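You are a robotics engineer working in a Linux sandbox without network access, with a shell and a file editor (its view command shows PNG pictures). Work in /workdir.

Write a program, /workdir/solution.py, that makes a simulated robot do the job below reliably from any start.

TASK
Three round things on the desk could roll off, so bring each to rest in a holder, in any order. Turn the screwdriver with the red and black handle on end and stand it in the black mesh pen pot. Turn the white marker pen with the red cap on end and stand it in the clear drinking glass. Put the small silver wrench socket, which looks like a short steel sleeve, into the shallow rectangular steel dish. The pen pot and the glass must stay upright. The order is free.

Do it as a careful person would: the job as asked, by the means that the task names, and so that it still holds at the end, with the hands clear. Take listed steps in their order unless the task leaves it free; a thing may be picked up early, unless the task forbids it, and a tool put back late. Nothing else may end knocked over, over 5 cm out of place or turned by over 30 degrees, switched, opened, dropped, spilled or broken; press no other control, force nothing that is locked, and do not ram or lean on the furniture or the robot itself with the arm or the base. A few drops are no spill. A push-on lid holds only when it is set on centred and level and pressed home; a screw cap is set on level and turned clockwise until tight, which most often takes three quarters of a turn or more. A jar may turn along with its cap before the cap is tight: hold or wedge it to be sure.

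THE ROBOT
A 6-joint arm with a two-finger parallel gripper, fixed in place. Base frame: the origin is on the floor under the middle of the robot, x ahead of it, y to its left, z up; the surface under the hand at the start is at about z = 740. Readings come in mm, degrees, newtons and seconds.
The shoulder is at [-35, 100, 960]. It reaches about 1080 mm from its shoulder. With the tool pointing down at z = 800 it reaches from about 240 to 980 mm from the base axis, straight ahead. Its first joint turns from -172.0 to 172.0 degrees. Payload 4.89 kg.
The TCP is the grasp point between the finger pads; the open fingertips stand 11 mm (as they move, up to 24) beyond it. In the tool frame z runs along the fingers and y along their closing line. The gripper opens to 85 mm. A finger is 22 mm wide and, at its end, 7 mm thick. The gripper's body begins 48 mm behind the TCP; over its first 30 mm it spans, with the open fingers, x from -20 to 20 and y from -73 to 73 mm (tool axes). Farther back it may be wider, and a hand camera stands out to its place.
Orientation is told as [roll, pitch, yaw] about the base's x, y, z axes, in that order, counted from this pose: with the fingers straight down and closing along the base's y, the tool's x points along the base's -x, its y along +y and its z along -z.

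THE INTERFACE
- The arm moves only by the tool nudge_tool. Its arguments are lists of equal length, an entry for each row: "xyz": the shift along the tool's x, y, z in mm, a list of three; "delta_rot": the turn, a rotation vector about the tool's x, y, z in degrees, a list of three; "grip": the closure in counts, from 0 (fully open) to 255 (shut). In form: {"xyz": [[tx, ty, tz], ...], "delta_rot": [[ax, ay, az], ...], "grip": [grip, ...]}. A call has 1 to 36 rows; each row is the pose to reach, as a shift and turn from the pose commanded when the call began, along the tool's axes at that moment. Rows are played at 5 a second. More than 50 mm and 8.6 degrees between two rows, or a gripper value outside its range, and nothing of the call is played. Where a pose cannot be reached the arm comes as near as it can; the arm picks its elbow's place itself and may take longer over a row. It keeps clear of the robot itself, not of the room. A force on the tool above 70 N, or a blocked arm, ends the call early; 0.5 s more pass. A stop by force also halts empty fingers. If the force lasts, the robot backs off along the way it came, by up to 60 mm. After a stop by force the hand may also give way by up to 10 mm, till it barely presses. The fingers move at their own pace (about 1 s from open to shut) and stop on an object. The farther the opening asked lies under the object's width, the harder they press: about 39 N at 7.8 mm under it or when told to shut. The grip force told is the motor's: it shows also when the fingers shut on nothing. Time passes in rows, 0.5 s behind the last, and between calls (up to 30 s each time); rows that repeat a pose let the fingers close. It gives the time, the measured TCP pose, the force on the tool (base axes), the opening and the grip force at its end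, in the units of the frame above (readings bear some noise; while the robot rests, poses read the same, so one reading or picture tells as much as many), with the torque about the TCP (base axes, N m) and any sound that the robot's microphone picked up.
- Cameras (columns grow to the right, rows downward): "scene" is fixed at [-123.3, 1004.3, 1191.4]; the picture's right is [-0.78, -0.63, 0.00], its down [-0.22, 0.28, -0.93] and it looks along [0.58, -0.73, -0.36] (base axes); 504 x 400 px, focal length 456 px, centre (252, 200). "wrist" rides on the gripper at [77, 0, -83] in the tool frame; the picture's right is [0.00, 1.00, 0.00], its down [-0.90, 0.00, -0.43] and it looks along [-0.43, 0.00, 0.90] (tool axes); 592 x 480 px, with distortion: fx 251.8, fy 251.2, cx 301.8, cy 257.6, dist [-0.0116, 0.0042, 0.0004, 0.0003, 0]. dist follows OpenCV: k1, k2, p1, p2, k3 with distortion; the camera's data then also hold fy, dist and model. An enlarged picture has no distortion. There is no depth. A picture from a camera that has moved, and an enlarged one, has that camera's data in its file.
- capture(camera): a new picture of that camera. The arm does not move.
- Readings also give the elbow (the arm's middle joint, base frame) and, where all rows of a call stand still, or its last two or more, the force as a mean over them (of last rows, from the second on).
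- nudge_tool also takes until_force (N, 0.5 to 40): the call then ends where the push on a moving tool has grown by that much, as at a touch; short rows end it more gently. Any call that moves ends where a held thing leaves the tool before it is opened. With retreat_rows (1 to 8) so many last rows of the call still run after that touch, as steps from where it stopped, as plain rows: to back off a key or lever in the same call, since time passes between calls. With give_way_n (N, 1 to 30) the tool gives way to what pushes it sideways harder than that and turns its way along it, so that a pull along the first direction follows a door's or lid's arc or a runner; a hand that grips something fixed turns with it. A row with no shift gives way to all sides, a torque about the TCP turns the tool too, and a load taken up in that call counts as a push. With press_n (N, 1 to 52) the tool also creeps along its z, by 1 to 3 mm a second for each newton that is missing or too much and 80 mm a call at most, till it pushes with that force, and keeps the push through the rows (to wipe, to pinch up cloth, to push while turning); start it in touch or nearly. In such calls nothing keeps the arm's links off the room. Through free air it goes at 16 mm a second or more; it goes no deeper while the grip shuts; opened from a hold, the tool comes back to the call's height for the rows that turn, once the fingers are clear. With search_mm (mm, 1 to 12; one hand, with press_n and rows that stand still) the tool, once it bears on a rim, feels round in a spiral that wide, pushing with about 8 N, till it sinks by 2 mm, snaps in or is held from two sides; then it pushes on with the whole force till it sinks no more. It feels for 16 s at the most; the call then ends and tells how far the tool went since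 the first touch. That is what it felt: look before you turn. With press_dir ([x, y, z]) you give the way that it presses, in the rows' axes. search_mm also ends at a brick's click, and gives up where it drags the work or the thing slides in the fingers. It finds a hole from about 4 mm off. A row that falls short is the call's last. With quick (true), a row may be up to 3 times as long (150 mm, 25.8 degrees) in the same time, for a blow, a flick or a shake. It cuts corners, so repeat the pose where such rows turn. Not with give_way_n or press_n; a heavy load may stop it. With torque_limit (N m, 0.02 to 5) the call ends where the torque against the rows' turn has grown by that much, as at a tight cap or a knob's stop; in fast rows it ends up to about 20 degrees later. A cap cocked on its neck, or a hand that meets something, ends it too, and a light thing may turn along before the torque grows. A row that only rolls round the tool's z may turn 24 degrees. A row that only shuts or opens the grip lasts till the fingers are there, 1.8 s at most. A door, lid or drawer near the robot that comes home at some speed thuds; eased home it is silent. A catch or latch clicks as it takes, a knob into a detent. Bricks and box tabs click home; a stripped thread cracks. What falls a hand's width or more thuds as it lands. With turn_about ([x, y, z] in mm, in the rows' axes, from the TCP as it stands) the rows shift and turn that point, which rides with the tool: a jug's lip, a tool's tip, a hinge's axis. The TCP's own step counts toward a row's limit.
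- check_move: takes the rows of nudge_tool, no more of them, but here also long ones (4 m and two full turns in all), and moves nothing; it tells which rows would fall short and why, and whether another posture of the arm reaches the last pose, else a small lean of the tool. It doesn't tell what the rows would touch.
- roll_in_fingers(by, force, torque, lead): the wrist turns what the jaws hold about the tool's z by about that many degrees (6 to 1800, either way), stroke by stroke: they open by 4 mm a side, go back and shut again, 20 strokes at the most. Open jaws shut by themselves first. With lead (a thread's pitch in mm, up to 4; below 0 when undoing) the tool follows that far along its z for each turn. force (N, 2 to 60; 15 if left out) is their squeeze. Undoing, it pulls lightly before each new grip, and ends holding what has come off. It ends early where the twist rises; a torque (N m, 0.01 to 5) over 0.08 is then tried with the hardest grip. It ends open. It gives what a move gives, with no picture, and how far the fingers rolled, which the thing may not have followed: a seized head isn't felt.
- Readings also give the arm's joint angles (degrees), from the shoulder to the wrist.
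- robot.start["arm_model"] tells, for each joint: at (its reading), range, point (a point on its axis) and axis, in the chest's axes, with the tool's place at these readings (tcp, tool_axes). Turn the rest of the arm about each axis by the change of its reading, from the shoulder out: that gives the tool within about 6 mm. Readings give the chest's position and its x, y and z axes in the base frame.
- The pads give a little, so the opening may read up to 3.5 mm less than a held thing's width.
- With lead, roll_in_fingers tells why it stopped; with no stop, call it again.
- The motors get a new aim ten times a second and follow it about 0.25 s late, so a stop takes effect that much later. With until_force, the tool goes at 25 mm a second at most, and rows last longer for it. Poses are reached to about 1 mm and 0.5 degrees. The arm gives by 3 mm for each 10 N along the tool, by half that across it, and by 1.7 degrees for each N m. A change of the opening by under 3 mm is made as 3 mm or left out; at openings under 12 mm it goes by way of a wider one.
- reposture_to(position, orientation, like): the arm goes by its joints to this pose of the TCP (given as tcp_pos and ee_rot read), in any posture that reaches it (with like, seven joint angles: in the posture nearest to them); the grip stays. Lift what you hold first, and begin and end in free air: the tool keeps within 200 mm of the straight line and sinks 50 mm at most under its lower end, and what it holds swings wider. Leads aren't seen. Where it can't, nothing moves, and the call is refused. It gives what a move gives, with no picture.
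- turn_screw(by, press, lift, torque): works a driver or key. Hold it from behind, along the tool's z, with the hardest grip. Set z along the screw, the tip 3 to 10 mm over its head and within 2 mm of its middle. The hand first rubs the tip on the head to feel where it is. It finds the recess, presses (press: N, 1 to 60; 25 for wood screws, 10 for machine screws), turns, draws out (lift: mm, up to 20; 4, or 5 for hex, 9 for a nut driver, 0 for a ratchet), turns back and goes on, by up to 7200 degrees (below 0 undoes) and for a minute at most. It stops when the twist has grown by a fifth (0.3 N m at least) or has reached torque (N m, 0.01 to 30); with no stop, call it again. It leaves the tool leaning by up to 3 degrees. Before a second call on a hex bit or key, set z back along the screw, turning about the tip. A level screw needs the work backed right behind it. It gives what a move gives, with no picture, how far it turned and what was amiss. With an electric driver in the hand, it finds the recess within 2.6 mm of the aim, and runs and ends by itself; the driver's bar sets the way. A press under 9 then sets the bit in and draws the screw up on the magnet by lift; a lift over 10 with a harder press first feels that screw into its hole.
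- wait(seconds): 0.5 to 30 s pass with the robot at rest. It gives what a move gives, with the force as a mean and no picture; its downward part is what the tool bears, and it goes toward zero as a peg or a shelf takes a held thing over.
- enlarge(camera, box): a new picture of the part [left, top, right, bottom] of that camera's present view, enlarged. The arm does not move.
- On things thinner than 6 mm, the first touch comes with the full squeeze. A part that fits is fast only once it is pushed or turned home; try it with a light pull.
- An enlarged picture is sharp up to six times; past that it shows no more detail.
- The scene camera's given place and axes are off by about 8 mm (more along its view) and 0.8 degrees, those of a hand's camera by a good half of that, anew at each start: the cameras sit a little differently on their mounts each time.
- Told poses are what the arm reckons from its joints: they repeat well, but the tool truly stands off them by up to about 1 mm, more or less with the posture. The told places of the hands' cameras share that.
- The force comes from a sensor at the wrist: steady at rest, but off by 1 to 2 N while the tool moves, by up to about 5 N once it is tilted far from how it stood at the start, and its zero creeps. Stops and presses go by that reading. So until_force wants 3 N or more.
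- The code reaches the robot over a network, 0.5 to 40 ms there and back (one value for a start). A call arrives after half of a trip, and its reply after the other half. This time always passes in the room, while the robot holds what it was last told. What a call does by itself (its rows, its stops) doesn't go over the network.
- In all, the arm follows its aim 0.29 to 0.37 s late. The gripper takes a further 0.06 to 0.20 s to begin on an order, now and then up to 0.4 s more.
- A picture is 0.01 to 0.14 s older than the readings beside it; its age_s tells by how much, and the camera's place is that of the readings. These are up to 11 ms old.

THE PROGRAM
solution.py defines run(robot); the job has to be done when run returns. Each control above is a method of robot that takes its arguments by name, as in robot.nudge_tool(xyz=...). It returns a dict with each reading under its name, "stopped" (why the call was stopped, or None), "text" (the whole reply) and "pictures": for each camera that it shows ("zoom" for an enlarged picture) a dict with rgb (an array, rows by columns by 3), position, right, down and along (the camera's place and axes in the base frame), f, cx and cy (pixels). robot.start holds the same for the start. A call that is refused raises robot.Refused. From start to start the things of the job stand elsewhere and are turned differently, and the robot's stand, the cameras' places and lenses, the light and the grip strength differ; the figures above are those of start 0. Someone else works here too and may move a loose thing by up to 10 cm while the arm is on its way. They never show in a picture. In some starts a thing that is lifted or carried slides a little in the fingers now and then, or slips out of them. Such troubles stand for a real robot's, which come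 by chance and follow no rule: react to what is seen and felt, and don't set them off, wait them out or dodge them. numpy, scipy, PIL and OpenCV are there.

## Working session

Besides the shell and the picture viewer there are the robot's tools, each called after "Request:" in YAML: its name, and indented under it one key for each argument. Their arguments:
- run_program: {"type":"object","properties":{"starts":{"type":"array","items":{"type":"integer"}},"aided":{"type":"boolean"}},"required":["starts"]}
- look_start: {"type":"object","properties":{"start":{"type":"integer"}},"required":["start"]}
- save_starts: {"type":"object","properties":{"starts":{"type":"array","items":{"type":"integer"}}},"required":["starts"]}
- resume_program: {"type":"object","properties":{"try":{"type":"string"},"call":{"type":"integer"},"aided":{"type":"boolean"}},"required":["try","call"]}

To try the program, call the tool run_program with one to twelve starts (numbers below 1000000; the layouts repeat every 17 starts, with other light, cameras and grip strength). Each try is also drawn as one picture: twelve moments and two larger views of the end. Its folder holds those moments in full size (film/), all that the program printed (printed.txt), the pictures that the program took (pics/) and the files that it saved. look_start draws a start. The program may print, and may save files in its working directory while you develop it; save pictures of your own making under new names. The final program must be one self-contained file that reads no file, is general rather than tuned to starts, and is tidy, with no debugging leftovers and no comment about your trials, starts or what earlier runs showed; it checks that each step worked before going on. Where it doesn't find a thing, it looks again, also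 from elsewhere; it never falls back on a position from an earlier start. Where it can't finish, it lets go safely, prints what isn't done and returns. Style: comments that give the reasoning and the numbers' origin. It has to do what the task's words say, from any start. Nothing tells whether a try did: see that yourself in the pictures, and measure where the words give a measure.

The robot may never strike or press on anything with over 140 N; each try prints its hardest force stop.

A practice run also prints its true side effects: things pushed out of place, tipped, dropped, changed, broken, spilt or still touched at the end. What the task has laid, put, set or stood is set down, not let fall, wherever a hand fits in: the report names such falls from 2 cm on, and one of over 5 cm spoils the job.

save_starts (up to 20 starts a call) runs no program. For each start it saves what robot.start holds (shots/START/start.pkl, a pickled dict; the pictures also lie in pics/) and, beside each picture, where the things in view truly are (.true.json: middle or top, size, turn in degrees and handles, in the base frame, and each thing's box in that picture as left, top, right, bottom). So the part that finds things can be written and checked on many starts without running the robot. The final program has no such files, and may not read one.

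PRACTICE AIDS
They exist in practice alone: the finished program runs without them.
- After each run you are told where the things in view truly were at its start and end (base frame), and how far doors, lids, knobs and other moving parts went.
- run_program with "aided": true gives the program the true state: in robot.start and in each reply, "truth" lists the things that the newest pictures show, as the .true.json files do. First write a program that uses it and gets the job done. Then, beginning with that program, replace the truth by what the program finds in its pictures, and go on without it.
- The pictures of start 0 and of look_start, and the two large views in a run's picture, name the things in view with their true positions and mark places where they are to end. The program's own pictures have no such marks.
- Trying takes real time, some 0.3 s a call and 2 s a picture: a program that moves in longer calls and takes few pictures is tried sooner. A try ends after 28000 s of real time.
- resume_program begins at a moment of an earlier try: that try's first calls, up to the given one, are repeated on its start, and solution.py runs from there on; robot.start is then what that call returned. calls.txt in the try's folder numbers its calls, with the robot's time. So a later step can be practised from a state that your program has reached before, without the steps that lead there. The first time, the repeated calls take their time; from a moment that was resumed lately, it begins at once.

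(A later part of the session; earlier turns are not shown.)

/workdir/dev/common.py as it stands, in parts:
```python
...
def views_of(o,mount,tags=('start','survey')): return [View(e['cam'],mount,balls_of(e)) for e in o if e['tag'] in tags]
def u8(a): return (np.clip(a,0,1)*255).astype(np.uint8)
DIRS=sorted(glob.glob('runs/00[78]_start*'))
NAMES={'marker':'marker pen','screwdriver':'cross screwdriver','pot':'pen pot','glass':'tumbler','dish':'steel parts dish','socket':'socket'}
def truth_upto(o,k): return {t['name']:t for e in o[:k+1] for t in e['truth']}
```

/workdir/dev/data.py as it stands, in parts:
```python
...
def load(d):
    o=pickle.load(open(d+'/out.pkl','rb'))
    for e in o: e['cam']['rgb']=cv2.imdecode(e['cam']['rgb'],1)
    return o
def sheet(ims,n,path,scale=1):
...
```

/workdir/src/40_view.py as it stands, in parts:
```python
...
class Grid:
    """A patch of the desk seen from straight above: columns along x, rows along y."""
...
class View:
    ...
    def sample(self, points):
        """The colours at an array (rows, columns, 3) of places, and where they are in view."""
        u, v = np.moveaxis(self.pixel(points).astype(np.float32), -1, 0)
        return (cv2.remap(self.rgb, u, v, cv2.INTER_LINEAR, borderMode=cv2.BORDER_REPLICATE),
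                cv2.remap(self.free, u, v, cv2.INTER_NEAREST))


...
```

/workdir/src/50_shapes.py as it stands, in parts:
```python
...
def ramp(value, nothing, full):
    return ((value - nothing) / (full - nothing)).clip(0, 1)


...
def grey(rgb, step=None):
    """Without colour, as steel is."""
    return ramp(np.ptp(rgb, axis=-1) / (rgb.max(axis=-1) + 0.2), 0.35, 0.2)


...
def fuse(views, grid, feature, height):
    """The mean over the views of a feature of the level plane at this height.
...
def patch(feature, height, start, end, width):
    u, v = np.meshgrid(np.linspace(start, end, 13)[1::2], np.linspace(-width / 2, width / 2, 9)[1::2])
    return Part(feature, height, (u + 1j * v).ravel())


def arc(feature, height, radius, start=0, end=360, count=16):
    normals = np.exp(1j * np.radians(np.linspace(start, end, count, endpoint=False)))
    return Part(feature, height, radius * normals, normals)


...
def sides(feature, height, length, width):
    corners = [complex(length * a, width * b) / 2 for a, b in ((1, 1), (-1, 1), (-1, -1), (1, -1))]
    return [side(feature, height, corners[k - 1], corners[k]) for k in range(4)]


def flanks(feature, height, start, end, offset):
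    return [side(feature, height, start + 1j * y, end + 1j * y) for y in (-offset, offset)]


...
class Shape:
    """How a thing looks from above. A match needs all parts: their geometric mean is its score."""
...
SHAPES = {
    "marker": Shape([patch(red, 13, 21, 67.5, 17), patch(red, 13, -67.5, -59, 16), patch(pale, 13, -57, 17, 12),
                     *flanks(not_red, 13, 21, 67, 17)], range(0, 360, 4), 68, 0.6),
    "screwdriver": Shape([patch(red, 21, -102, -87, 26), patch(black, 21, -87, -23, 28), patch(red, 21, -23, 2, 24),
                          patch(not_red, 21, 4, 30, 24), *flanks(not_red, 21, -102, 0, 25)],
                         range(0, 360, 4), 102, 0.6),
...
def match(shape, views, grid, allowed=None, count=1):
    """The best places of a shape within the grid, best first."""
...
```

```bash
cd /workdir && cat src/50_shapes.py && cat dev/base.py && cat dev/common.py dev/data.py
```

```text
# ---------------------------------------------------------------- finding things

def ramp(value, nothing, full):
    return ((value - nothing) / (full - nothing)).clip(0, 1)


def red(rgb, step=None):
    """Pure red only: the brown floor and orange things have more green than blue."""
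    r, g, b = np.moveaxis(rgb, -1, 0)
    return ramp((r - g - np.abs(g - b)) / (r + 0.08), 0.12, 0.32)


def black(rgb, step=None):
    return ramp(rgb.max(axis=-1), 0.65, 0.45) * (1 - red(rgb))


def pale(rgb, step=None):
    return ramp(rgb.min(axis=-1), 0.35, 0.55)


def not_red(rgb, step=None):
    return 1 - red(rgb)


def not_black(rgb, step=None):
    return 1 - black(rgb)


def grey(rgb, step=None):
    """Without colour, as steel is."""
    return ramp(np.ptp(rgb, axis=-1) / (rgb.max(axis=-1) + 0.2), 0.35, 0.2)


def slope(rgb):
    """The relative change of brightness from cell to cell, as complex numbers."""
    gy, gx = np.gradient(cv2.GaussianBlur(np.log(rgb.mean(axis=-1) + 0.2), (0, 0), 0.8))
    return gx + 1j * gy


def edge(rgb, step=None):
    """Edges by their doubled angle, so that bright and dark ones count alike.

    Each is scaled by the strongest nearby, or by the grain (1.5 % a cell), so the light doesn't matter.
    """
    doubled = slope(rgb) ** 2
    return doubled / (cv2.dilate(np.abs(doubled), np.ones((3, 3))) + 0.015 ** 2)


def plain(rgb, step=None):
    """Bare desk: pale, without colour and without edges."""
    return pale(rgb) * grey(rgb) * ramp(np.abs(slope(rgb)), 0.04, 0.015)


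def spot(rgb, step):
    """Darker than its surroundings, and under 30 mm across."""
    light = cv2.GaussianBlur(rgb.mean(axis=-1), (0, 0), 1.5 / step)
    size = int(15 / step) * 2 + 1
    around = cv2.morphologyEx(light, cv2.MORPH_CLOSE, np.ones((size, size)))
    return ramp(1 - light / (around + 0.01), 0.04, 0.35) * grey(rgb)


def fuse(views, grid, feature, height):
    """The mean over the views of a feature of the level plane at this height.

    What lies at that height adds up, all else smears. Near views count for more.
    """
    points = grid.at(height)
    total, weights = 0, 1e-3
    for view in views:
        rgb, seen = view.sample(points)
        weight = cv2.erode(seen, np.ones((5, 5))) * 300 ** 2 / ((points - view.eye) ** 2).sum(axis=-1)
        total, weights = total + feature(rgb, grid.step) * weight, weights + weight
    return (total / weights).astype(np.complex64 if feature is edge else np.float32)


@dataclass
class Part:
    """Places on a thing (x + iy about its middle) where a feature shows, and an edge's normals."""
    feature: object
    height: float
    points: np.ndarray
    normals: object = 1

    def weights(self, spin):
        """What to multiply the feature's values by to get their mean, with the thing turned by spin."""
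        even = np.full(len(self.points), 1 / len(self.points), np.float32)
        return (even * np.conj(self.normals * spin) ** 2).astype(np.complex64) if self.feature is edge else even


def patch(feature, height, start, end, width):
    u, v = np.meshgrid(np.linspace(start, end, 13)[1::2], np.linspace(-width / 2, width / 2, 9)[1::2])
    return Part(feature, height, (u + 1j * v).ravel())


def arc(feature, height, radius, start=0, end=360, count=16):
    normals = np.exp(1j * np.radians(np.linspace(start, end, count, endpoint=False)))
    return Part(feature, height, radius * normals, normals)


def side(feature, height, start, end):
    return Part(feature, height, np.linspace(start, end, 25)[1::2], 1j * (end - start) / abs(end - start))


def sides(feature, height, length, width):
    corners = [complex(length * a, width * b) / 2 for a, b in ((1, 1), (-1, 1), (-1, -1), (1, -1))]
    return [side(feature, height, corners[k - 1], corners[k]) for k in range(4)]


def flanks(feature, height, start, end, offset):
    return [side(feature, height, start + 1j * y, end + 1j * y) for y in (-offset, offset)]


def rim(height, radius):
    return [arc(edge, height, radius, start, start + 120) for start in (0, 120, 240)]


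@dataclass
class Shape:
    """How a thing looks from above. A match needs all parts: their geometric mean is its score."""
    parts: list
    yaws: range
    radius: float
    enough: float


@dataclass
class Sighting:
    place: np.ndarray       # the thing's middle, at the desk's height
    yaw: float
    score: float


# Sizes were measured in enlarged pictures. A yaw points to the marker's cap and to the
# screwdriver's tip. The colours of a round body show about half a radius over its axis.
SHAPES = {
    "marker": Shape([patch(red, 13, 21, 67.5, 17), patch(red, 13, -67.5, -59, 16), patch(pale, 13, -57, 17, 12),
                     *flanks(not_red, 13, 21, 67, 17)], range(0, 360, 4), 68, 0.6),
    "screwdriver": Shape([patch(red, 21, -102, -87, 26), patch(black, 21, -87, -23, 28), patch(red, 21, -23, 2, 24),
                          patch(not_red, 21, 4, 30, 24), *flanks(not_red, 21, -102, 0, 25)],
                         range(0, 360, 4), 102, 0.6),
    "pot": Shape([*rim(97, 38.5), arc(black, 4, 27), arc(black, 4, 12)], range(1), 40, 0.45),
    "glass": Shape([*rim(91, 38), arc(not_black, 4, 22)], range(1), 40, 0.4),
    "dish": Shape([*sides(edge, 19, 118, 88), patch(grey, 10, -55, 55, 80), patch(not_black, 10, -35, 35, 50)],
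                  range(0, 180, 4), 75, 0.4),
    "socket": Shape([*rim(28, 7.5), arc(spot, 28, 4), arc(plain, 14, 26, count=24)], range(1), 25, 0.3),
}


def match(shape, views, grid, allowed=None, count=1):
    """The best places of a shape within the grid, best first."""
    maps = {}
    for part in shape.parts:
        key = part.feature, part.height
        if key not in maps:
            maps[key] = fuse(views, grid, *key)
    scores, yaws = coarse_scores(shape, maps, grid)
    if allowed is not None:
        scores *= allowed(grid.xy)
    found = []
    for _ in range(count):
        best = np.unravel_index(scores.argmax(), scores.shape)
        found.append(refine(shape, maps, grid, grid.xy[best], yaws[best]))
        scores[np.linalg.norm(grid.xy - grid.xy[best], axis=-1) < 25] = 0
    return sorted(found, key=lambda sighting: -sighting.score)


def coarse_scores(shape, maps, grid):
    """The shape's best score and yaw at every cell, tried about every 2.5 mm."""
    size, stride = len(grid.xy), max(1, round(2.5 / grid.step))
    border = int(max(np.abs(part.points).max() for part in shape.parts) / grid.step) + 2
    padded = {key: np.pad(image, border) for key, image in maps.items()}
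    scores, yaws = np.zeros((size, size), np.float32), np.zeros((size, size))
    for yaw in shape.yaws:
        spin, product = np.exp(1j * np.radians(yaw)), 1
        for part in shape.parts:
            image, total = padded[part.feature, part.height], 0
            for point, weight in zip(part.points * spin / grid.step, part.weights(spin)):
                row, column = border + round(point.imag), border + round(point.real)
                total = total + weight * image[row:row + size:stride, column:column + size:stride]
            product = product * total.real.clip(1e-3)
        score = product ** (1 / len(shape.parts))
        better = score > scores[::stride, ::stride]
        scores[::stride, ::stride][better], yaws[::stride, ::stride][better] = score[better], yaw
    return scores, yaws


def refine(shape, maps, grid, xy, yaw):
    smooth = {key: gaussian_filter(image, 1.0 / grid.step) for key, image in maps.items()}

    def score(x):
        spin, product = np.exp(1j * np.radians(x[2] if len(shape.yaws) > 1 else 0)), 1
        for part in shape.parts:
            cells = (part.points * spin + complex(*(x[:2] - grid.corner))) / grid.step
            values = map_coordinates(smooth[part.feature, part.height], [cells.imag, cells.real], order=1)
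            product *= max(1e-3, (values @ part.weights(spin)).real)
        return product ** (1 / len(shape.parts))

    start = np.r_[xy, yaw]
    best = minimize(lambda x: -score(x), start, method="Nelder-Mead",
                    options={"initial_simplex": np.vstack([start, start + 2 * np.eye(3)]), "xatol": 0.1})
    return Sighting(np.r_[best.x[:2], DESK], best.x[2], -best.fun)


import numpy as np, cv2, pickle
from scipy.spatial.transform import Rotation as Rot, Slerp
DOWN=np.diag([-1.,1.,-1.])
def unit(v):
    v=np.asarray(v,float); return v/np.linalg.norm(v)
def rot(axis,deg): return Rot.from_rotvec(unit(axis)*np.radians(deg)).as_matrix()
Z=np.array([0,0,1.])
class Arm:
    def __init__(s,robot):
        s.robot=robot; s.last=robot.start; s.grip=0
    @property
    def p(s): return np.array(s.last['tcp_pos'],float)
    @property
    def R(s): return Rot.from_euler('xyz',s.last['ee_rot'],degrees=True).as_matrix()@DOWN
    def play(s,poses,**kw):
        for i in range(0,len(poses),36):
            p,R=s.p,s.R; ch=poses[i:i+36]
            s.last=s.robot.nudge_tool(xyz=[(R.T@(a-p)).tolist() for a,b in ch],delta_rot=[Rot.from_matrix(R.T@b).as_rotvec(degrees=True).tolist() for a,b in ch],grip=[s.grip]*len(ch),**kw)
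            if s.last['stopped']: print('stopped',s.last['stopped']); break
        return s.last
    def line(s,p,R=None,step=40,turn=7,**kw):
        p=np.array(p,float); p0,R0=s.p,s.R; R=R0 if R is None else R
        rv=Rot.from_matrix(R0.T@R).as_rotvec()
        n=int(max(1,np.ceil(np.linalg.norm(p-p0)/step),np.ceil(np.degrees(np.linalg.norm(rv))/turn)))
        return s.play([(p0+(p-p0)*k/n,R0@Rot.from_rotvec(rv*k/n).as_matrix()) for k in range(1,n+1)],**kw)
    def setgrip(s,g):
        s.grip=int(g); s.last=s.robot.nudge_tool(xyz=[[0,0,0]],delta_rot=[[0,0,0]],grip=[s.grip]); return s.last
def project(c,P):
    d=np.asarray(P,float)-c['position']; z=d@c['along']
    x=d@c['right']/z; y=d@c['down']/z
    if c.get('dist') is not None:
        k1,k2,p1,p2,k3=c['dist']; r=x*x+y*y; g=1+k1*r+k2*r*r+k3*r**3
        x,y=x*g+2*p1*x*y+p2*(r+2*x*x),y*g+p1*(r+2*y*y)+2*p2*x*y
    return np.stack([c['cx']+c['f']*x,c['cy']+c.get('fy',c['f'])*y],-1)
BASE=np.array([60,0,960.]); SIDE=134.; UPPER=425.; FORE=392.; LINK=100.; TOOL=242.
def frame(p,z):
    W=p-TOOL*z-BASE
    q1=np.arctan2(W[1],W[0])-np.arcsin(SIDE/np.hypot(W[0],W[1]))
    u=np.array([np.cos(q1),np.sin(q1),0]); l=np.cross(Z,u); e=unit(np.cross(z,l))
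    return W,q1,u,l,e
def ik(p,R):
    z,x=R[:,2],R[:,0]
    W,q1,u,l,e=frame(p,z); W1=W-LINK*e; a,h=W1@u,W1[2]
    q4=np.arccos(np.clip((a*a+h*h-UPPER**2-FORE**2)/(2*UPPER*FORE),-1,1))
    q2=np.arctan2(a,h)-np.arctan2(FORE*np.sin(q4),UPPER+FORE*np.cos(q4))
    q5=q2+q4+np.arctan2(e[2],e@u); q6=np.arccos(z@l)
    q7=np.arctan2(np.cross(-e,x)@z,-e@x)
    return np.degrees([q1,q2,q4,q5,q6,q7])
def orient(p,z,q7):
    e=frame(p,z)[4]; x=rot(z,q7)@-e
    return np.column_stack([x,np.cross(z,x),z])
def path(p0,R0,p1,R1):
    a,b=ik(p0,R0)[5],ik(p1,R1)[5]
    n=int(np.ceil(max(1,np.linalg.norm(p1-p0)/35,(abs(a-b)+np.degrees(np.arccos(np.clip(R0[:,2]@R1[:,2],-1,1)))+np.linalg.norm(p1-p0)/8)/6)))
    out=[]
    for k in range(1,n+1):
        t=k/n; p=p0+(p1-p0)*t
        out.append((p,orient(p,unit(R0[:,2]*(1-t)+R1[:,2]*t),a+(b-a)*t)))
    return out
def counts(w): return int(np.clip(np.interp(w,[0,15.1,32.5,48.4,65.3,85.3],[252,210,160,110,60,0]),0,255))
import sys,time,glob,pickle; sys.path.insert(0,'dev')
from data import load,sheet
exec(''.join(open(f).read() for f in sorted(glob.glob('src/*.py'))))
def balls_of(e):
    b=hand_balls(e['w']); b[:,:3]=e['p']+b[:,:3]@e['R'].T; return b
def views_of(o,mount,tags=('start','survey')): return [View(e['cam'],mount,balls_of(e)) for e in o if e['tag'] in tags]
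def u8(a): return (np.clip(a,0,1)*255).astype(np.uint8)
DIRS=sorted(glob.glob('runs/00[78]_start*'))
NAMES={'marker':'marker pen','screwdriver':'cross screwdriver','pot':'pen pot','glass':'tumbler','dish':'steel parts dish','socket':'socket'}
def truth_upto(o,k): return {t['name']:t for e in o[:k+1] for t in e['truth']}
import pickle,glob,cv2,numpy as np
def load(d):
    o=pickle.load(open(d+'/out.pkl','rb'))
    for e in o: e['cam']['rgb']=cv2.imdecode(e['cam']['rgb'],1)
    return o
def sheet(ims,n,path,scale=1):
    h=max(i.shape[0] for i in ims); w=max(i.shape[1] for i in ims)
    S=np.zeros((h*((len(ims)+n-1)//n),w*n,3),np.uint8)
    for k,i in enumerate(ims):
        if i.ndim==2: i=np.dstack([i]*3)
        S[k//n*h:k//n*h+i.shape[0],k%n*w:k%n*w+i.shape[1]]=i
    if scale!=1: S=cv2.resize(S,None,fx=scale,fy=scale,interpolation=cv2.INTER_AREA)
    cv2.imwrite(path,S[...,::-1])
```

```bash
cd /workdir && cat dev/collect.py | sed -n '50,200p'; cat dev/e_near.py dev/v5.py dev/cal.py; ls pics runs; ls runs/007_start17
```

```text
    e=frame(p,z)[4]; x=rot(z,q7)@-e
    return np.column_stack([x,np.cross(z,x),z])
def path(p0,R0,p1,R1):
    a,b=ik(p0,R0)[5],ik(p1,R1)[5]
    n=int(np.ceil(max(1,np.linalg.norm(p1-p0)/35,(abs(a-b)+np.degrees(np.arccos(np.clip(R0[:,2]@R1[:,2],-1,1)))+np.linalg.norm(p1-p0)/8)/6)))
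    out=[]
    for k in range(1,n+1):
        t=k/n; p=p0+(p1-p0)*t
        out.append((p,orient(p,unit(R0[:,2]*(1-t)+R1[:,2]*t),a+(b-a)*t)))
    return out
def counts(w): return int(np.clip(np.interp(w,[0,15.1,32.5,48.4,65.3,85.3],[252,210,160,110,60,0]),0,255))
def run(robot):
    a=Arm(robot); out=[]; rng=np.random.default_rng(int(robot.start['pictures']['scene']['f']*10))
    def go(p,R): return a.play(path(a.p,a.R,np.array(p,float),R))
    T={t['name']:t for t in robot.start['truth']}
    def keep(tag,r,k):
        T.update({t['name']:t for t in r['truth']})
        c=dict(r['pictures'][k]); c['rgb']=cv2.imencode('.png',c['rgb'])[1]
        out.append(dict(tag=tag,p=a.p,R=a.R,w=a.last['grip_width'],cam=c,truth=r['truth'])); return r['pictures'][k]
    keep('start',robot.start,'wrist')
    views=[(az,640,15,90) for az in (5,25,45,65,85)]+[(az,780,-10,-90) for az in (75,55,35,15,-5)]
    for az,r,t,q7 in views:
        u=np.array([np.cos(np.radians(az)),np.sin(np.radians(az)),0]); p=np.array([60,0,1010.])+u*r
        go(p,orient(p,-Z*np.cos(np.radians(t))+u*np.sin(np.radians(t)),q7)); keep('survey',robot.capture(camera='wrist'),'wrist')
    for n,rad in [('steel parts dish',100),('cross screwdriver',130),('socket',45),('pen pot',80),('tumbler',80),('marker pen',100)]:
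        c=np.array(T[n]['centre'],float); u=unit((c-BASE)*[1,1,0]); z=unit(-Z+u*.25)
        p=c-u*50; p[2]=900 if 'p' not in n and 'tum' not in n else 930
        go(p,orient(p,z,rng.uniform(-100,100)))
        w=keep('near '+n,robot.capture(camera='wrist'),'wrist'); c=np.array(T[n]['centre'],float)
        u=project(w,c); h=rad*w['f']/((c-w['position'])@w['along'])
        keep('zoom '+n,robot.enlarge(camera='wrist',box=[max(0,int(u[0]-h)),max(0,int(u[1]-h)),min(592,int(u[0]+h)),min(480,int(u[1]+h))]),'zoom')
    pickle.dump(out,open('out.pkl','wb'))
exec(open('dev/common.py').read())
C=pickle.load(open('dev/cal.pkl','rb')); C2={}; E={n:[] for n in NAMES}
for d in DIRS:
    o=load(d); t=time.time(); m=calibrate(views_of(o,np.zeros(6))); C2[d]=m; line=f'{d[-2:]} {np.round(m,1)} {time.time()-t:.0f}s'
    for n,N in NAMES.items():
        k=[i for i,e in enumerate(o) if e['tag']=='zoom '+N][0]; T=truth_upto(o,k)[N]; r=[]
        for mm in (C[d],m):
            w=View(o[k-1]['cam'],mm,balls_of(o[k])); v=View(o[k]['cam'],mm,balls_of(o[k]),w.white)
            s=match(SHAPES[n],[v],Grid(np.add(T['centre'],[5,3,0]),SHAPES[n].radius+25,.5 if n=='socket' else 1))[0]
            r.append(np.linalg.norm(s.place[:2]-T['centre'][:2]))
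        E[n].append(r); line+=f' | {n[:3]} {r[1]:.1f} {s.score:.2f}'
    print(line)
print({n:np.round(np.median(v,0),1).tolist() for n,v in E.items()})
pickle.dump(C2,open('dev/cal2.pkl','wb'))
exec(open('dev/common.py').read())
C=pickle.load(open('dev/cal2.pkl','rb')); ims=[]
for d in (DIRS[1],DIRS[5],DIRS[8],DIRS[13]):
    o=load(d); S=[e for e in o if e['tag']=='survey']
    st=np.array([e['cam']['rgb'] for e in S]); e=S[0]; print([x['w'] for x in S][:4], [np.round(x['R'].T@(x['cam']['position']-x['p']),1).tolist() for x in S[:3]])
    v=View(e['cam'],C[d],[])
    for sg in (-1,1):
        g=e['w']/2
        P=np.array([[11,g,-26],[11,g,11],[-11,g,11],[-11,g,-26],[11,g,-26],[11,g+7,-26],[11,g+7,11],[11,g,11]])*[1,sg,1]
        uv=v.pixel(e['p']+P@e['R'].T); c=(uv[1]+[-45,-20]).astype(int)
        im=cv2.resize(st.max(0)[c[1]:c[1]+80,c[0]:c[0]+90],None,fx=4,fy=4,interpolation=cv2.INTER_CUBIC)
        cv2.polylines(im,[((uv-c+.5)*4).astype(np.int32)],False,(0,255,0),1); ims.append(im)
sheet(ims,4,'pics/s.png')
import sys,time; sys.path.insert(0,'dev')
from base import *; from data import *
from scipy.optimize import least_squares
def rays(c,uv):
    K=np.array([[c['f'],0,c['cx']],[0,c.get('fy',c['f']),c['cy']],[0,0,1]])
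    n=cv2.undistortPoints(np.asarray(uv,float).reshape(-1,1,2),K,np.array(c.get('dist',np.zeros(5)),float))[:,0]
    n=np.c_[n,np.ones(len(n))]; return n/np.linalg.norm(n,axis=1,keepdims=True)
def axes(c): return np.column_stack([c['right'],c['down'],c['along']])
def calibrate(cams):
    sift=cv2.SIFT_create(1500,contrastThreshold=.02,enable_precise_upscale=True); F=[]
    for c in cams:
        g=cv2.cvtColor(c['rgb'],cv2.COLOR_RGB2GRAY); m=np.zeros_like(g); m[:275]=1
        k,d=sift.detectAndCompute(g,m); F.append((rays(c,[a.pt for a in k]),d))
    I,J,A,B=[],[],[],[]; bf=cv2.BFMatcher()
    for i in range(len(cams)):
        for j in range(i):
            for m,n in bf.knnMatch(F[i][1],F[j][1],k=2):
                if m.distance<.8*n.distance: I.append(i);J.append(j);A.append(F[i][0][m.queryIdx]);B.append(F[j][0][m.trainIdx])
    I,J,A,B=map(np.array,(I,J,A,B)); P=np.array([c['position'] for c in cams]); M=np.array([axes(c) for c in cams])
    def meet(x):
        p=P+M@x[:3]; m=M@Rot.from_rotvec(x[3:],degrees=True).as_matrix()
        a=np.einsum('nij,nj->ni',m[I],A); b=np.einsum('nij,nj->ni',m[J],B); n=np.cross(a,b); d=p[J]-p[I]; nn=(n*n).sum(1)+1e-9
        s=(np.cross(d,b)*n).sum(1)/nn; t=(np.cross(d,a)*n).sum(1)/nn
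        return (d*n).sum(1)/np.sqrt(nn),s,t,p[I]+a*s[:,None]
    gap,s,t,X=meet(np.zeros(6)); ok=(abs(gap)<30)&(s>150)&(t>150)&(abs(X[:,2]-770)<80)
    I,J,A,B=I[ok],J[ok],A[ok],B[ok]; w=(400/np.hypot(s,t))[ok]
    x=np.zeros(6)
    for sc in (6,2,.7):
        def f(x):
            g=meet(x)[0]*w/sc
            return np.r_[np.sign(g)*np.sqrt(np.log1p(g*g))*sc/.7,x[:3]/4,x[3:]/.4]
        r=least_squares(f,x,x_scale=[1,1,1,.1,.1,.1]); x=r.x
    g=meet(x)[0]*w
    return x,len(I),(abs(g)<1.5).sum(),np.median(abs(g)),np.sqrt(np.diag(np.linalg.inv(r.jac.T@r.jac)))
def fixed(c,x):
    c=dict(c); M=axes(c); c['position']=c['position']+M@x[:3]; M=M@Rot.from_rotvec(x[3:],degrees=True).as_matrix()
    c['right'],c['down'],c['along']=M.T; return c
if __name__=='__main__':
    C={}
    for d in sorted(glob.glob('runs/00[78]_start*')):
        o=load(d); t=time.time(); r=calibrate([e['cam'] for e in o if e['tag'] in('survey','start')]); C[d]=r[0]
        print(d[-2:],np.round(r[0],2),r[1:3],round(r[3],2),np.round(r[4],2),round(time.time()-t,1))
    pickle.dump(C,open('dev/cal.pkl','wb'))
pics:
h.png
hand.png
m.png
ov0.png
ov1.png
ov2.png
s.png
things.png

runs:
002_start5
003_start5
004_start4
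005_start13
005_start3
005_start5
005_start8
006_start16
007_start17
007_start18
007_start19
007_start20
007_start21
007_start22
007_start23
007_start24
007_start25
008_start26
008_start27
008_start28
008_start29
008_start30
008_start31
008_start32
008_start33
calls.txt
film
film.png
out.pkl
pics
printed.txt
solution.py
```

View /workdir/start0/pics/000_wrist.png

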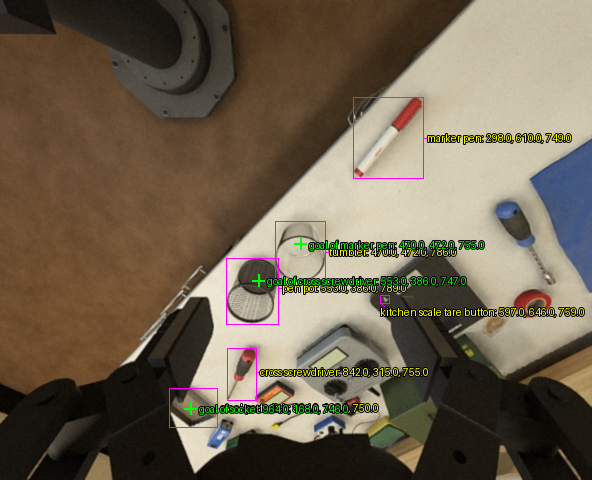

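View /workdir/start0/pics/000_scene.png

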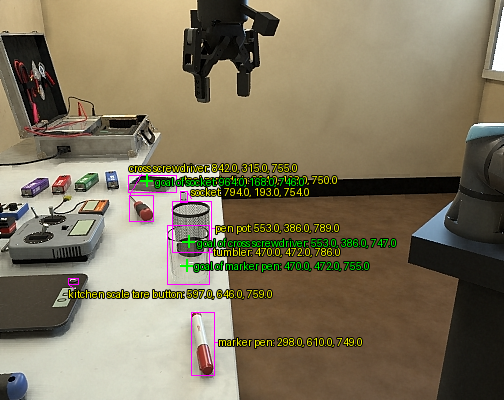

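```bash
cd /workdir && cat > dev/v6.py <<'E'
exec(open('dev/common.py').read())
C=pickle.load(open('dev/cal2.pkl','rb')); ims=[]; L={}
for d in DIRS:
    o=load(d); T=truth_upto(o,10); L[int(d.split('start')[1])%17]=T
    print(int(d.split('start')[1])%17,' | '.join(f"{n[:3]} {T[N]['centre'][0]:.0f},{T[N]['centre'][1]:.0f} {T[N].get('yaw',T[N].get('turn',0))}" for n,N in NAMES.items()))
    k=[i for i,e in enumerate(o) if e['tag']=='zoom steel parts dish'][0]
    if len(ims)<12: ims.append(o[k]['cam']['rgb'])
print(T['cross screwdriver']); print(sorted(T))
pickle.dump(L,open('dev/layouts.pkl','wb'))
sheet(ims,4,'pics/s.png',.6)
E
python dev/v6.py
```

```text
0 mar 298,610 143.0 | scr 842,315 -23.0 | pot 553,386 -15.0 | gla 470,472 -144.0 | dis 964,168 -150.0 | soc 794,193 -18.0
1 mar 419,628 64.0 | scr 902,250 -49.0 | pot 569,333 21.0 | gla 482,491 48.0 | dis 857,143 -12.0 | soc 651,488 -116.0
2 mar 132,764 -136.0 | scr 785,248 -69.0 | pot 498,472 99.0 | gla 303,567 -38.0 | dis 628,339 -119.0 | soc 561,406 -10.0
3 mar 252,645 104.0 | scr 557,283 -136.0 | pot 514,419 -56.0 | gla 394,578 -10.0 | dis 761,95 145.0 | soc 387,328 40.0
4 mar 309,581 152.0 | scr 877,143 154.0 | pot 409,388 -142.0 | gla 510,293 106.0 | dis 749,46 67.0 | soc 635,320 -132.0
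5 mar 277,612 105.0 | scr 619,236 -137.0 | pot 582,364 96.0 | gla 385,529 -169.0 | dis 695,73 49.0 | soc 513,457 -26.0
6 mar 203,667 -32.0 | scr 753,258 -75.0 | pot 482,291 -46.0 | gla 426,540 20.0 | dis 635,141 109.0 | soc 693,35 -55.0
7 mar 399,549 127.0 | scr 886,177 46.0 | pot 619,427 57.0 | gla 528,579 0.0 | dis 762,347 93.0 | soc 575,503 146.0
8 mar 232,789 88.0 | scr 656,279 162.0 | pot 599,461 -40.0 | gla 350,611 130.0 | dis 846,110 157.0 | soc 440,473 -163.0
9 mar 263,658 -30.0 | scr 817,200 -48.0 | pot 556,238 46.0 | gla 582,354 -141.0 | dis 808,66 110.0 | soc 460,285 146.0
10 mar 236,583 91.0 | scr 742,233 33.0 | pot 612,447 -156.0 | gla 408,511 -127.0 | dis 776,89 -64.0 | soc 662,266 -24.0
11 mar 237,656 -15.0 | scr 841,267 -61.0 | pot 687,236 -160.0 | gla 421,563 65.0 | dis 858,-27 42.0 | soc 720,123 -13.0
12 mar 349,469 140.0 | scr 892,135 -133.0 | pot 577,383 168.0 | gla 359,704 -10.0 | dis 662,206 146.0 | soc 809,264 42.0
13 mar 340,735 168.0 | scr 712,158 142.0 | pot 517,366 127.0 | gla 446,568 -113.0 | dis 954,179 28.0 | soc 722,356 35.0
14 mar 315,531 33.0 | scr 813,242 -13.0 | pot 496,328 113.0 | gla 492,544 3.0 | dis 869,37 27.0 | soc 636,458 -20.0
15 mar 339,559 117.0 | scr 729,425 -54.0 | pot 578,382 131.0 | gla 367,680 -141.0 | dis 945,143 -43.0 | soc 720,297 -18.0
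16 mar 303,704 -154.0 | scr 762,395 -41.0 | pot 631,277 -88.0 | gla 319,576 -133.0 | dis 925,102 -65.0 | soc 897,222 -43.0
{'name': 'cross screwdriver', 'centre': [762.0, 395.0, 755.0], 'size': [204.0, 34.0, 31.0], 'yaw': -41.0, 'tilt': 0, 'foot_top_z': [740.0, 771.0], 'handles': [[719.0, 432.0, 755.0]]}
['aileron gimbal', 'cell checker', 'checker lead', 'checker plug', 'checker step key', 'cross screwdriver', 'elevator stick', 'insulating tape', 'kitchen scale', 'kitchen scale tare button', 'marker pen', 'microfibre cloth', 'motor hold switch', 'nut driver', 'pen pot', 'radio transmitter', 'rudder gimbal', 'socket', 'steel box latch', 'steel parts dish', 'three-cell battery pack', 'throttle stick', 'transmitter power switch', 'tumbler']
```

View /workdir/pics/s.png

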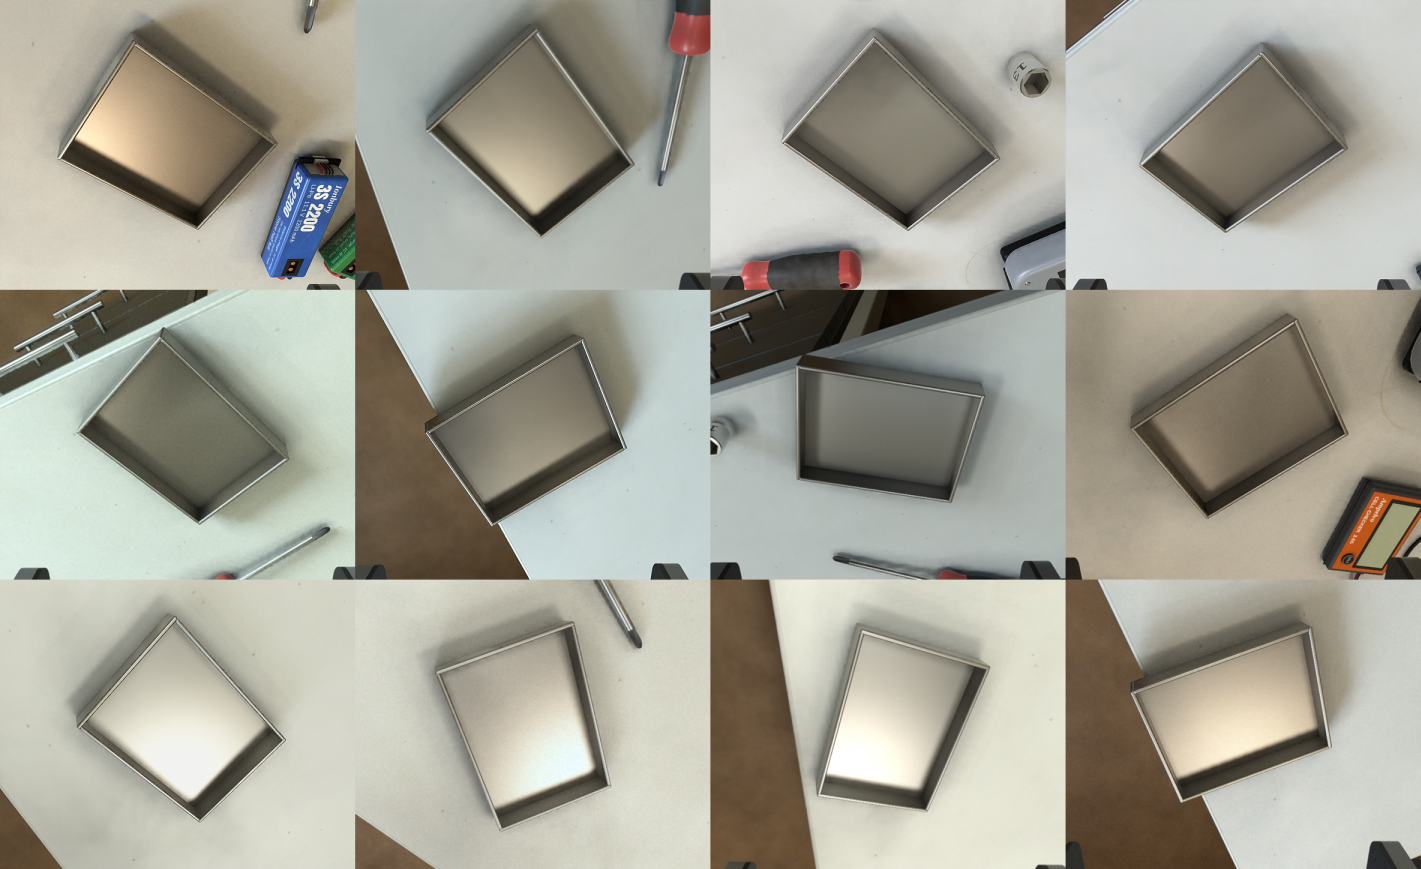

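```bash
cd /workdir && python - <<'E'
s=open('src/50_shapes.py').read()
s=s.replace('''    "dish": Shape([*sides(edge, 19, 118, 88), patch(grey, 10, -55, 55, 80), patch(not_black, 10, -35, 35, 50)],
                  range(0, 180, 4), 75, 0.4),''','''    "dish": Shape([*sides(edge, 19, 118, 88), *sides(edge, 1, 118, 88), patch(grey, 10, -55, 55, 80),
                   patch(not_black, 10, -35, 35, 50)], range(0, 180, 4), 75, 0.4),''')
open('src/50_shapes.py','w').write(s)
E
cat > dev/e_survey.py <<'E'
exec(open('dev/common.py').read())
from multiprocessing import Pool
C=pickle.load(open('dev/cal2.pkl','rb'))
def one(d):
    cv2.setNumThreads(1)
    o=load(d); V=views_of(o,C[d]); T=truth_upto(o,10); t=time.time(); line=d[-2:]
    g=Grid((550,400),560,2.0)
    ok=lambda xy:(np.linalg.norm(xy-[60,0],axis=-1)<1050)&(xy.sum(-1)>680)
    for n,N in NAMES.items():
        if len(sys.argv)>1 and n not in sys.argv: continue
        f=match(SHAPES[n],V,g,ok,3); e=[np.linalg.norm(s.place[:2]-T[N]['centre'][:2]) for s in f]
        good=[(s.score,x) for s,x in zip(f,e) if x<15]; bad=[s for s,x in zip(f,e) if x>=40]
        line+=f" | {n[:3]} "+(f"{good[0][0]:.2f} e{good[0][1]:.0f}" if good else 'MISS')+(f" /{bad[0].score:.2f}" if bad else '')
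        if bad and (not good or bad[0].score>good[0][0]): line+=f"!@{bad[0].place[0]:.0f},{bad[0].place[1]:.0f}"
    return line+f' {time.time()-t:.0f}s'
for l in Pool(2).imap(one,DIRS): print(l,flush=True)
E
python dev/e_survey.py
```

```text
17 | mar 0.96 e2 /0.66 | scr 0.94 e1 /0.91 | pot 0.58 e2 /0.39 | gla 0.60 e3 /0.35 | dis 0.55 e12 /0.30 | soc 0.56 e1 /0.46 12s
18 | mar 0.95 e2 /0.68 | scr 0.95 e2 /0.93 | pot 0.58 e4 /0.40 | gla 0.63 e1 /0.34 | dis 0.58 e0 /0.32 | soc 0.64 e1 /0.49 12s
19 | mar 0.96 e2 /0.66 | scr 0.95 e3 /0.91 | pot 0.64 e3 /0.35 | gla 0.58 e1 /0.30 | dis 0.49 e2 /0.32 | soc 0.62 e1 /0.40 12s
20 | mar 0.95 e2 /0.54 | scr 0.95 e3 /0.92 | pot 0.60 e2 /0.28 | gla 0.59 e3 /0.31 | dis 0.60 e3 /0.33 | soc 0.51 e2 /0.43 12s
21 | mar 0.90 e1 /0.64 | scr 0.90 e2 /0.85 | pot 0.58 e3 /0.33 | gla 0.54 e3 /0.32 | dis 0.46 e6 /0.31 | soc 0.40 e2 /0.44!@1010,425 12s
22 | mar 0.95 e2 /0.59 | scr 0.93 e1 /0.89 | pot 0.62 e2 /0.31 | gla 0.59 e1 /0.35 | dis 0.49 e0 /0.36 | soc 0.57 e1 /0.38 12s
23 | mar 0.92 e1 /0.72 | scr 0.92 e3 /0.89 | pot 0.55 e6 /0.32 | gla 0.60 e3 /0.32 | dis 0.46 e4 /0.32 | soc 0.50 e3 /0.42 12s
24 | mar 0.94 e1 /0.45 | scr 0.95 e1 /0.92 | pot 0.59 e4 /0.36 | gla 0.57 e3 /0.35 | dis 0.60 e1 /0.27 | soc 0.49 e1 /0.48 12s
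25 | mar 0.97 e1 /0.47 | scr 0.94 e2 /0.90 | pot 0.56 e3 /0.34 | gla 0.58 e3 /0.28 | dis 0.52 e1 /0.28 | soc 0.62 e1 /0.38 12s
26 | mar 0.94 e1 /0.69 | scr 0.95 e2 /0.92 | pot 0.59 e4 /0.34 | gla 0.61 e3 /0.29 | dis 0.60 e1 /0.28 | soc 0.61 e2 /0.41 12s
27 | mar 0.93 e2 /0.46 | scr 0.92 e2 /0.88 | pot 0.60 e2 /0.32 | gla 0.60 e0 /0.29 | dis 0.49 e12 /0.30 | soc 0.55 e1 /0.43 12s
28 | mar 0.93 e2 /0.68 | scr 0.95 e4 /0.92 | pot 0.51 e2 /0.37 | gla 0.62 e1 /0.36 | dis 0.51 e5 /0.31 | soc 0.43 e1 /0.31 11s
29 | mar 0.90 e1 /0.53 | scr 0.92 e4 /0.86 | pot 0.57 e2 /0.36 | gla 0.52 e1 /0.34 | dis 0.48 e4 /0.33 | soc 0.47 e2 /0.33 12s
30 | mar 0.94 e1 /0.50 | scr 0.93 e1 /0.89 | pot 0.60 e2 /0.37 | gla 0.59 e4 /0.34 | dis 0.57 e1 /0.29 | soc 0.63 e2 /0.46 12s
31 | mar 0.96 e3 /0.63 | scr 0.94 e4 /0.91 | pot 0.54 e4 /0.37 | gla 0.57 e2 /0.35 | dis 0.57 e1 /0.29 | soc 0.61 e1 /0.46 12s
32 | mar 0.90 e2 /0.44 | scr 0.93 e3 /0.90 | pot 0.58 e2 /0.39 | gla 0.60 e1 /0.35 | dis 0.53 e4 /0.29 | soc 0.58 e2 /0.41 12s
33 | mar 0.90 e2 /0.53 | scr 0.92 e3 /0.89 | pot 0.49 e2 /0.39 | gla 0.52 e3 /0.31 | dis 0.51 e4 /0.32 | soc 0.54 e3 /0.33 11s
```

```bash
cd /workdir && python - <<'E'
s=open('src/50_shapes.py').read()
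s=s.replace('''                          patch(not_red, 21, 4, 30, 24), *flanks(not_red, 21, -102, 0, 25)],
                         range(0, 360, 4), 102, 0.6),''','''                          patch(spot, 15, 6, 102, 3), *flanks(not_red, 21, -102, 0, 25)],
                         range(0, 360, 3), 102, 0.6),''')
open('src/50_shapes.py','w').write(s)
E
python dev/e_survey.py screwdriver
cat > dev/v7.py <<'E'
exec(open('dev/common.py').read())
C=pickle.load(open('dev/cal2.pkl','rb')); ims=[]
for d in DIRS[:8]:
    o=load(d); V=views_of(o,C[d]); T=truth_upto(o,10)
    g=Grid((550,400),560,2.0)
    ok=lambda xy:(np.linalg.norm(xy-[60,0],axis=-1)<1050)&(xy.sum(-1)>680)
    for s in match(SHAPES['socket'],V,g,ok,4):
        v=min(V[1:],key=lambda v:np.linalg.norm(v.eye-s.place)+1000*(v.sample(s.place[None,None])[1][0,0]==0))
        im=u8(v.sample(Grid(s.place,55,.7).at(20))[0]*.8).copy(); cv2.putText(im,f'{s.score:.2f}',(0,14),0,.5,(255,0,255),1); ims.append(im)
    k=[i for i,e in enumerate(o) if e['tag']=='zoom socket'][0]; ims.append(cv2.resize(o[k]['cam']['rgb'],(193,158),interpolation=cv2.INTER_AREA))
sheet(ims,10,'pics/s.png',.8)
E
python dev/v7.py
```

```text
17 | scr 0.87 e2 /0.52 4s
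18 | scr 0.89 e2 /0.49 4s
19 | scr 0.92 e3 /0.54 4s
20 | scr 0.90 e2 /0.68 4s
21 | scr 0.80 e1 /0.49 4s
22 | scr 0.86 e1 /0.57 4s
23 | scr 0.86 e1 /0.71 4s
24 | scr 0.94 e1 /0.62 4s
25 | scr 0.88 e2 /0.53 4s
26 | scr 0.90 e3 /0.51 4s
27 | scr 0.80 e5 /0.67 4s
28 | scr 0.89 e4 /0.77 4s
29 | scr 0.83 e4 /0.77 4s
30 | scr 0.90 e2 /0.41 4s
31 | scr 0.86 e2 /0.50 4s
32 | scr 0.89 e3 /0.59 4s
33 | scr 0.85 e3 /0.46 4s
```

View /workdir/pics/s.png

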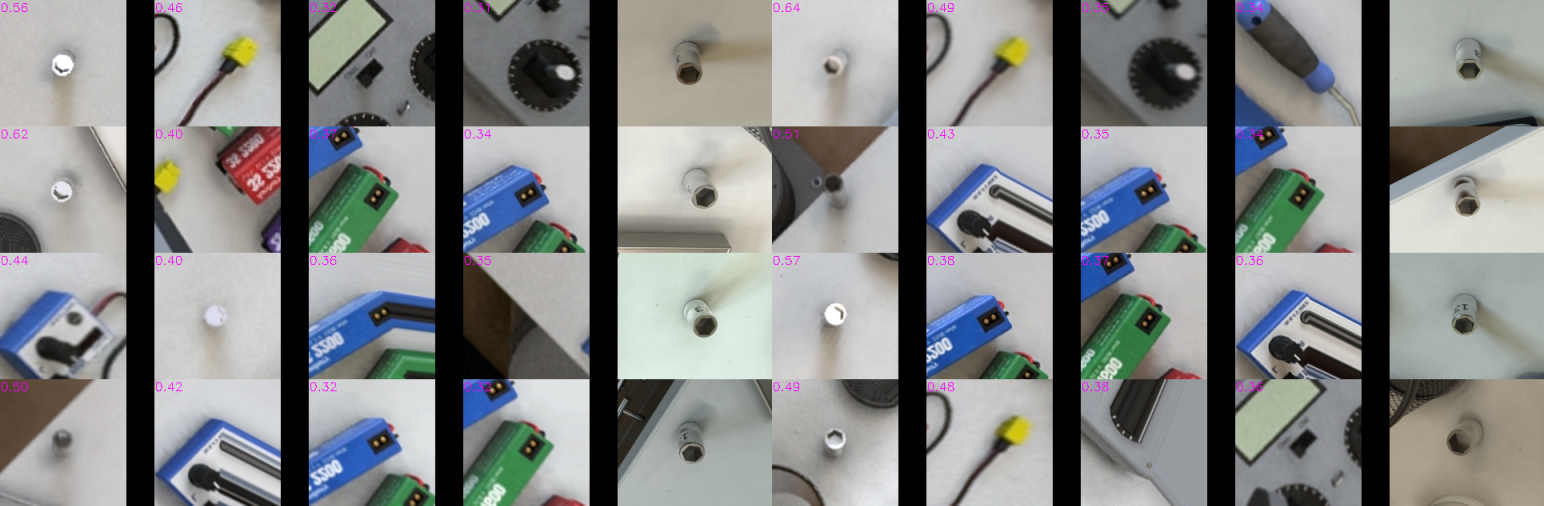

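```bash
cd /workdir && python - <<'E'
s=open('src/50_shapes.py').read()
s=s.replace('''patch(spot, 15, 6, 102, 3), *flanks(not_red, 21, -102, 0, 25)],''','''*flanks(not_red, 21, -102, 0, 25), patch(spot, 15, 6, 50, 3), patch(spot, 15, 50, 102, 3),
                          *flanks(not_black, 15, 10, 100, 11)],''')
s=s.replace('''arc(spot, 28, 4), arc(plain, 14, 26, count=24)], range(1), 25, 0.3),''','''arc(spot, 28, 4), arc(plain, 14, 26, count=24),
                     *[arc(grey, 14, 8, start, start + 120) for start in (0, 120, 240)]], range(1), 25, 0.3),''')
open('src/50_shapes.py','w').write(s)
E
python dev/e_survey.py screwdriver socket
cat > dev/v8.py <<'E'
exec(open('dev/common.py').read())
C=pickle.load(open('dev/cal2.pkl','rb')); ims=[]
def clutter(views, grid):
    heights=np.zeros(grid.xy.shape[:2],np.float32); standing=True
    for level in range(4,80,8):
        votes=0; seen_n=0
        for view in views:
            rgb,seen=view.sample(grid.at(level))
            bare=cv2.erode(ramp(rgb.min(axis=-1),.55,.7)*grey(rgb),np.ones((2,2)))
            votes=votes+bare*seen; seen_n=seen_n+seen
        standing=standing&(votes<0.3*seen_n+.01)
        heights[standing]=level+8
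    return heights
for d in (DIRS[0],DIRS[4],DIRS[6],DIRS[7],DIRS[15],DIRS[12]):
    o=load(d); V=views_of(o,C[d]); g=Grid((550,400),560,4.0); t=time.time()
    H=clutter(V,g); print(time.time()-t)
    top=np.dstack([fuse(V,g,lambda r,s,k=k:r[...,k],10) for k in range(3)])
    ims+= [u8(top*.8)[::-1], cv2.applyColorMap(u8(H/90),cv2.COLORMAP_TURBO)[::-1,:,::-1]]
sheet(ims,4,'pics/s.png',1.3)
E
python dev/v8.py
```

```text
17 | scr 0.85 e1 /0.43 | soc 0.70 e1 /0.62 9s
18 | scr 0.88 e2 /0.52 | soc 0.75 e1 /0.64 8s
19 | scr 0.92 e3 /0.55 | soc 0.74 e1 /0.56 8s
20 | scr 0.89 e2 /0.50 | soc 0.65 e2 /0.49 9s
21 | scr 0.77 e0 /0.52 | soc 0.57 e2 /0.52 8s
22 | scr 0.86 e1 /0.53 | soc 0.71 e1 /0.50 8s
23 | scr 0.86 e2 /0.68 | soc 0.65 e3 /0.48 8s
24 | scr 0.94 e1 /0.44 | soc 0.64 e1 /0.63 8s
25 | scr 0.87 e2 /0.49 | soc 0.74 e1 /0.55 8s
26 | scr 0.89 e3 /0.47 | soc 0.74 e2 /0.49 8s
27 | scr 0.78 e5 /0.47 | soc 0.69 e1 /0.59 8s
28 | scr 0.88 e4 /0.72 | soc 0.59 e1 /0.48 8s
29 | scr 0.81 e4 /0.70 | soc 0.63 e2 /0.50 9s
30 | scr 0.91 e2 | soc 0.75 e2 /0.61 9s
31 | scr 0.85 e2 /0.44 | soc 0.73 e1 /0.62 8s
32 | scr 0.88 e3 /0.58 | soc 0.71 e2 /0.57 8s
33 | scr 0.85 e3 /0.46 | soc 0.68 e3 /0.50 9s
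2.1669299602508545
2.0168285369873047
2.0495574474334717
2.031487464904785
2.0514252185821533
1.9850080013275146
```

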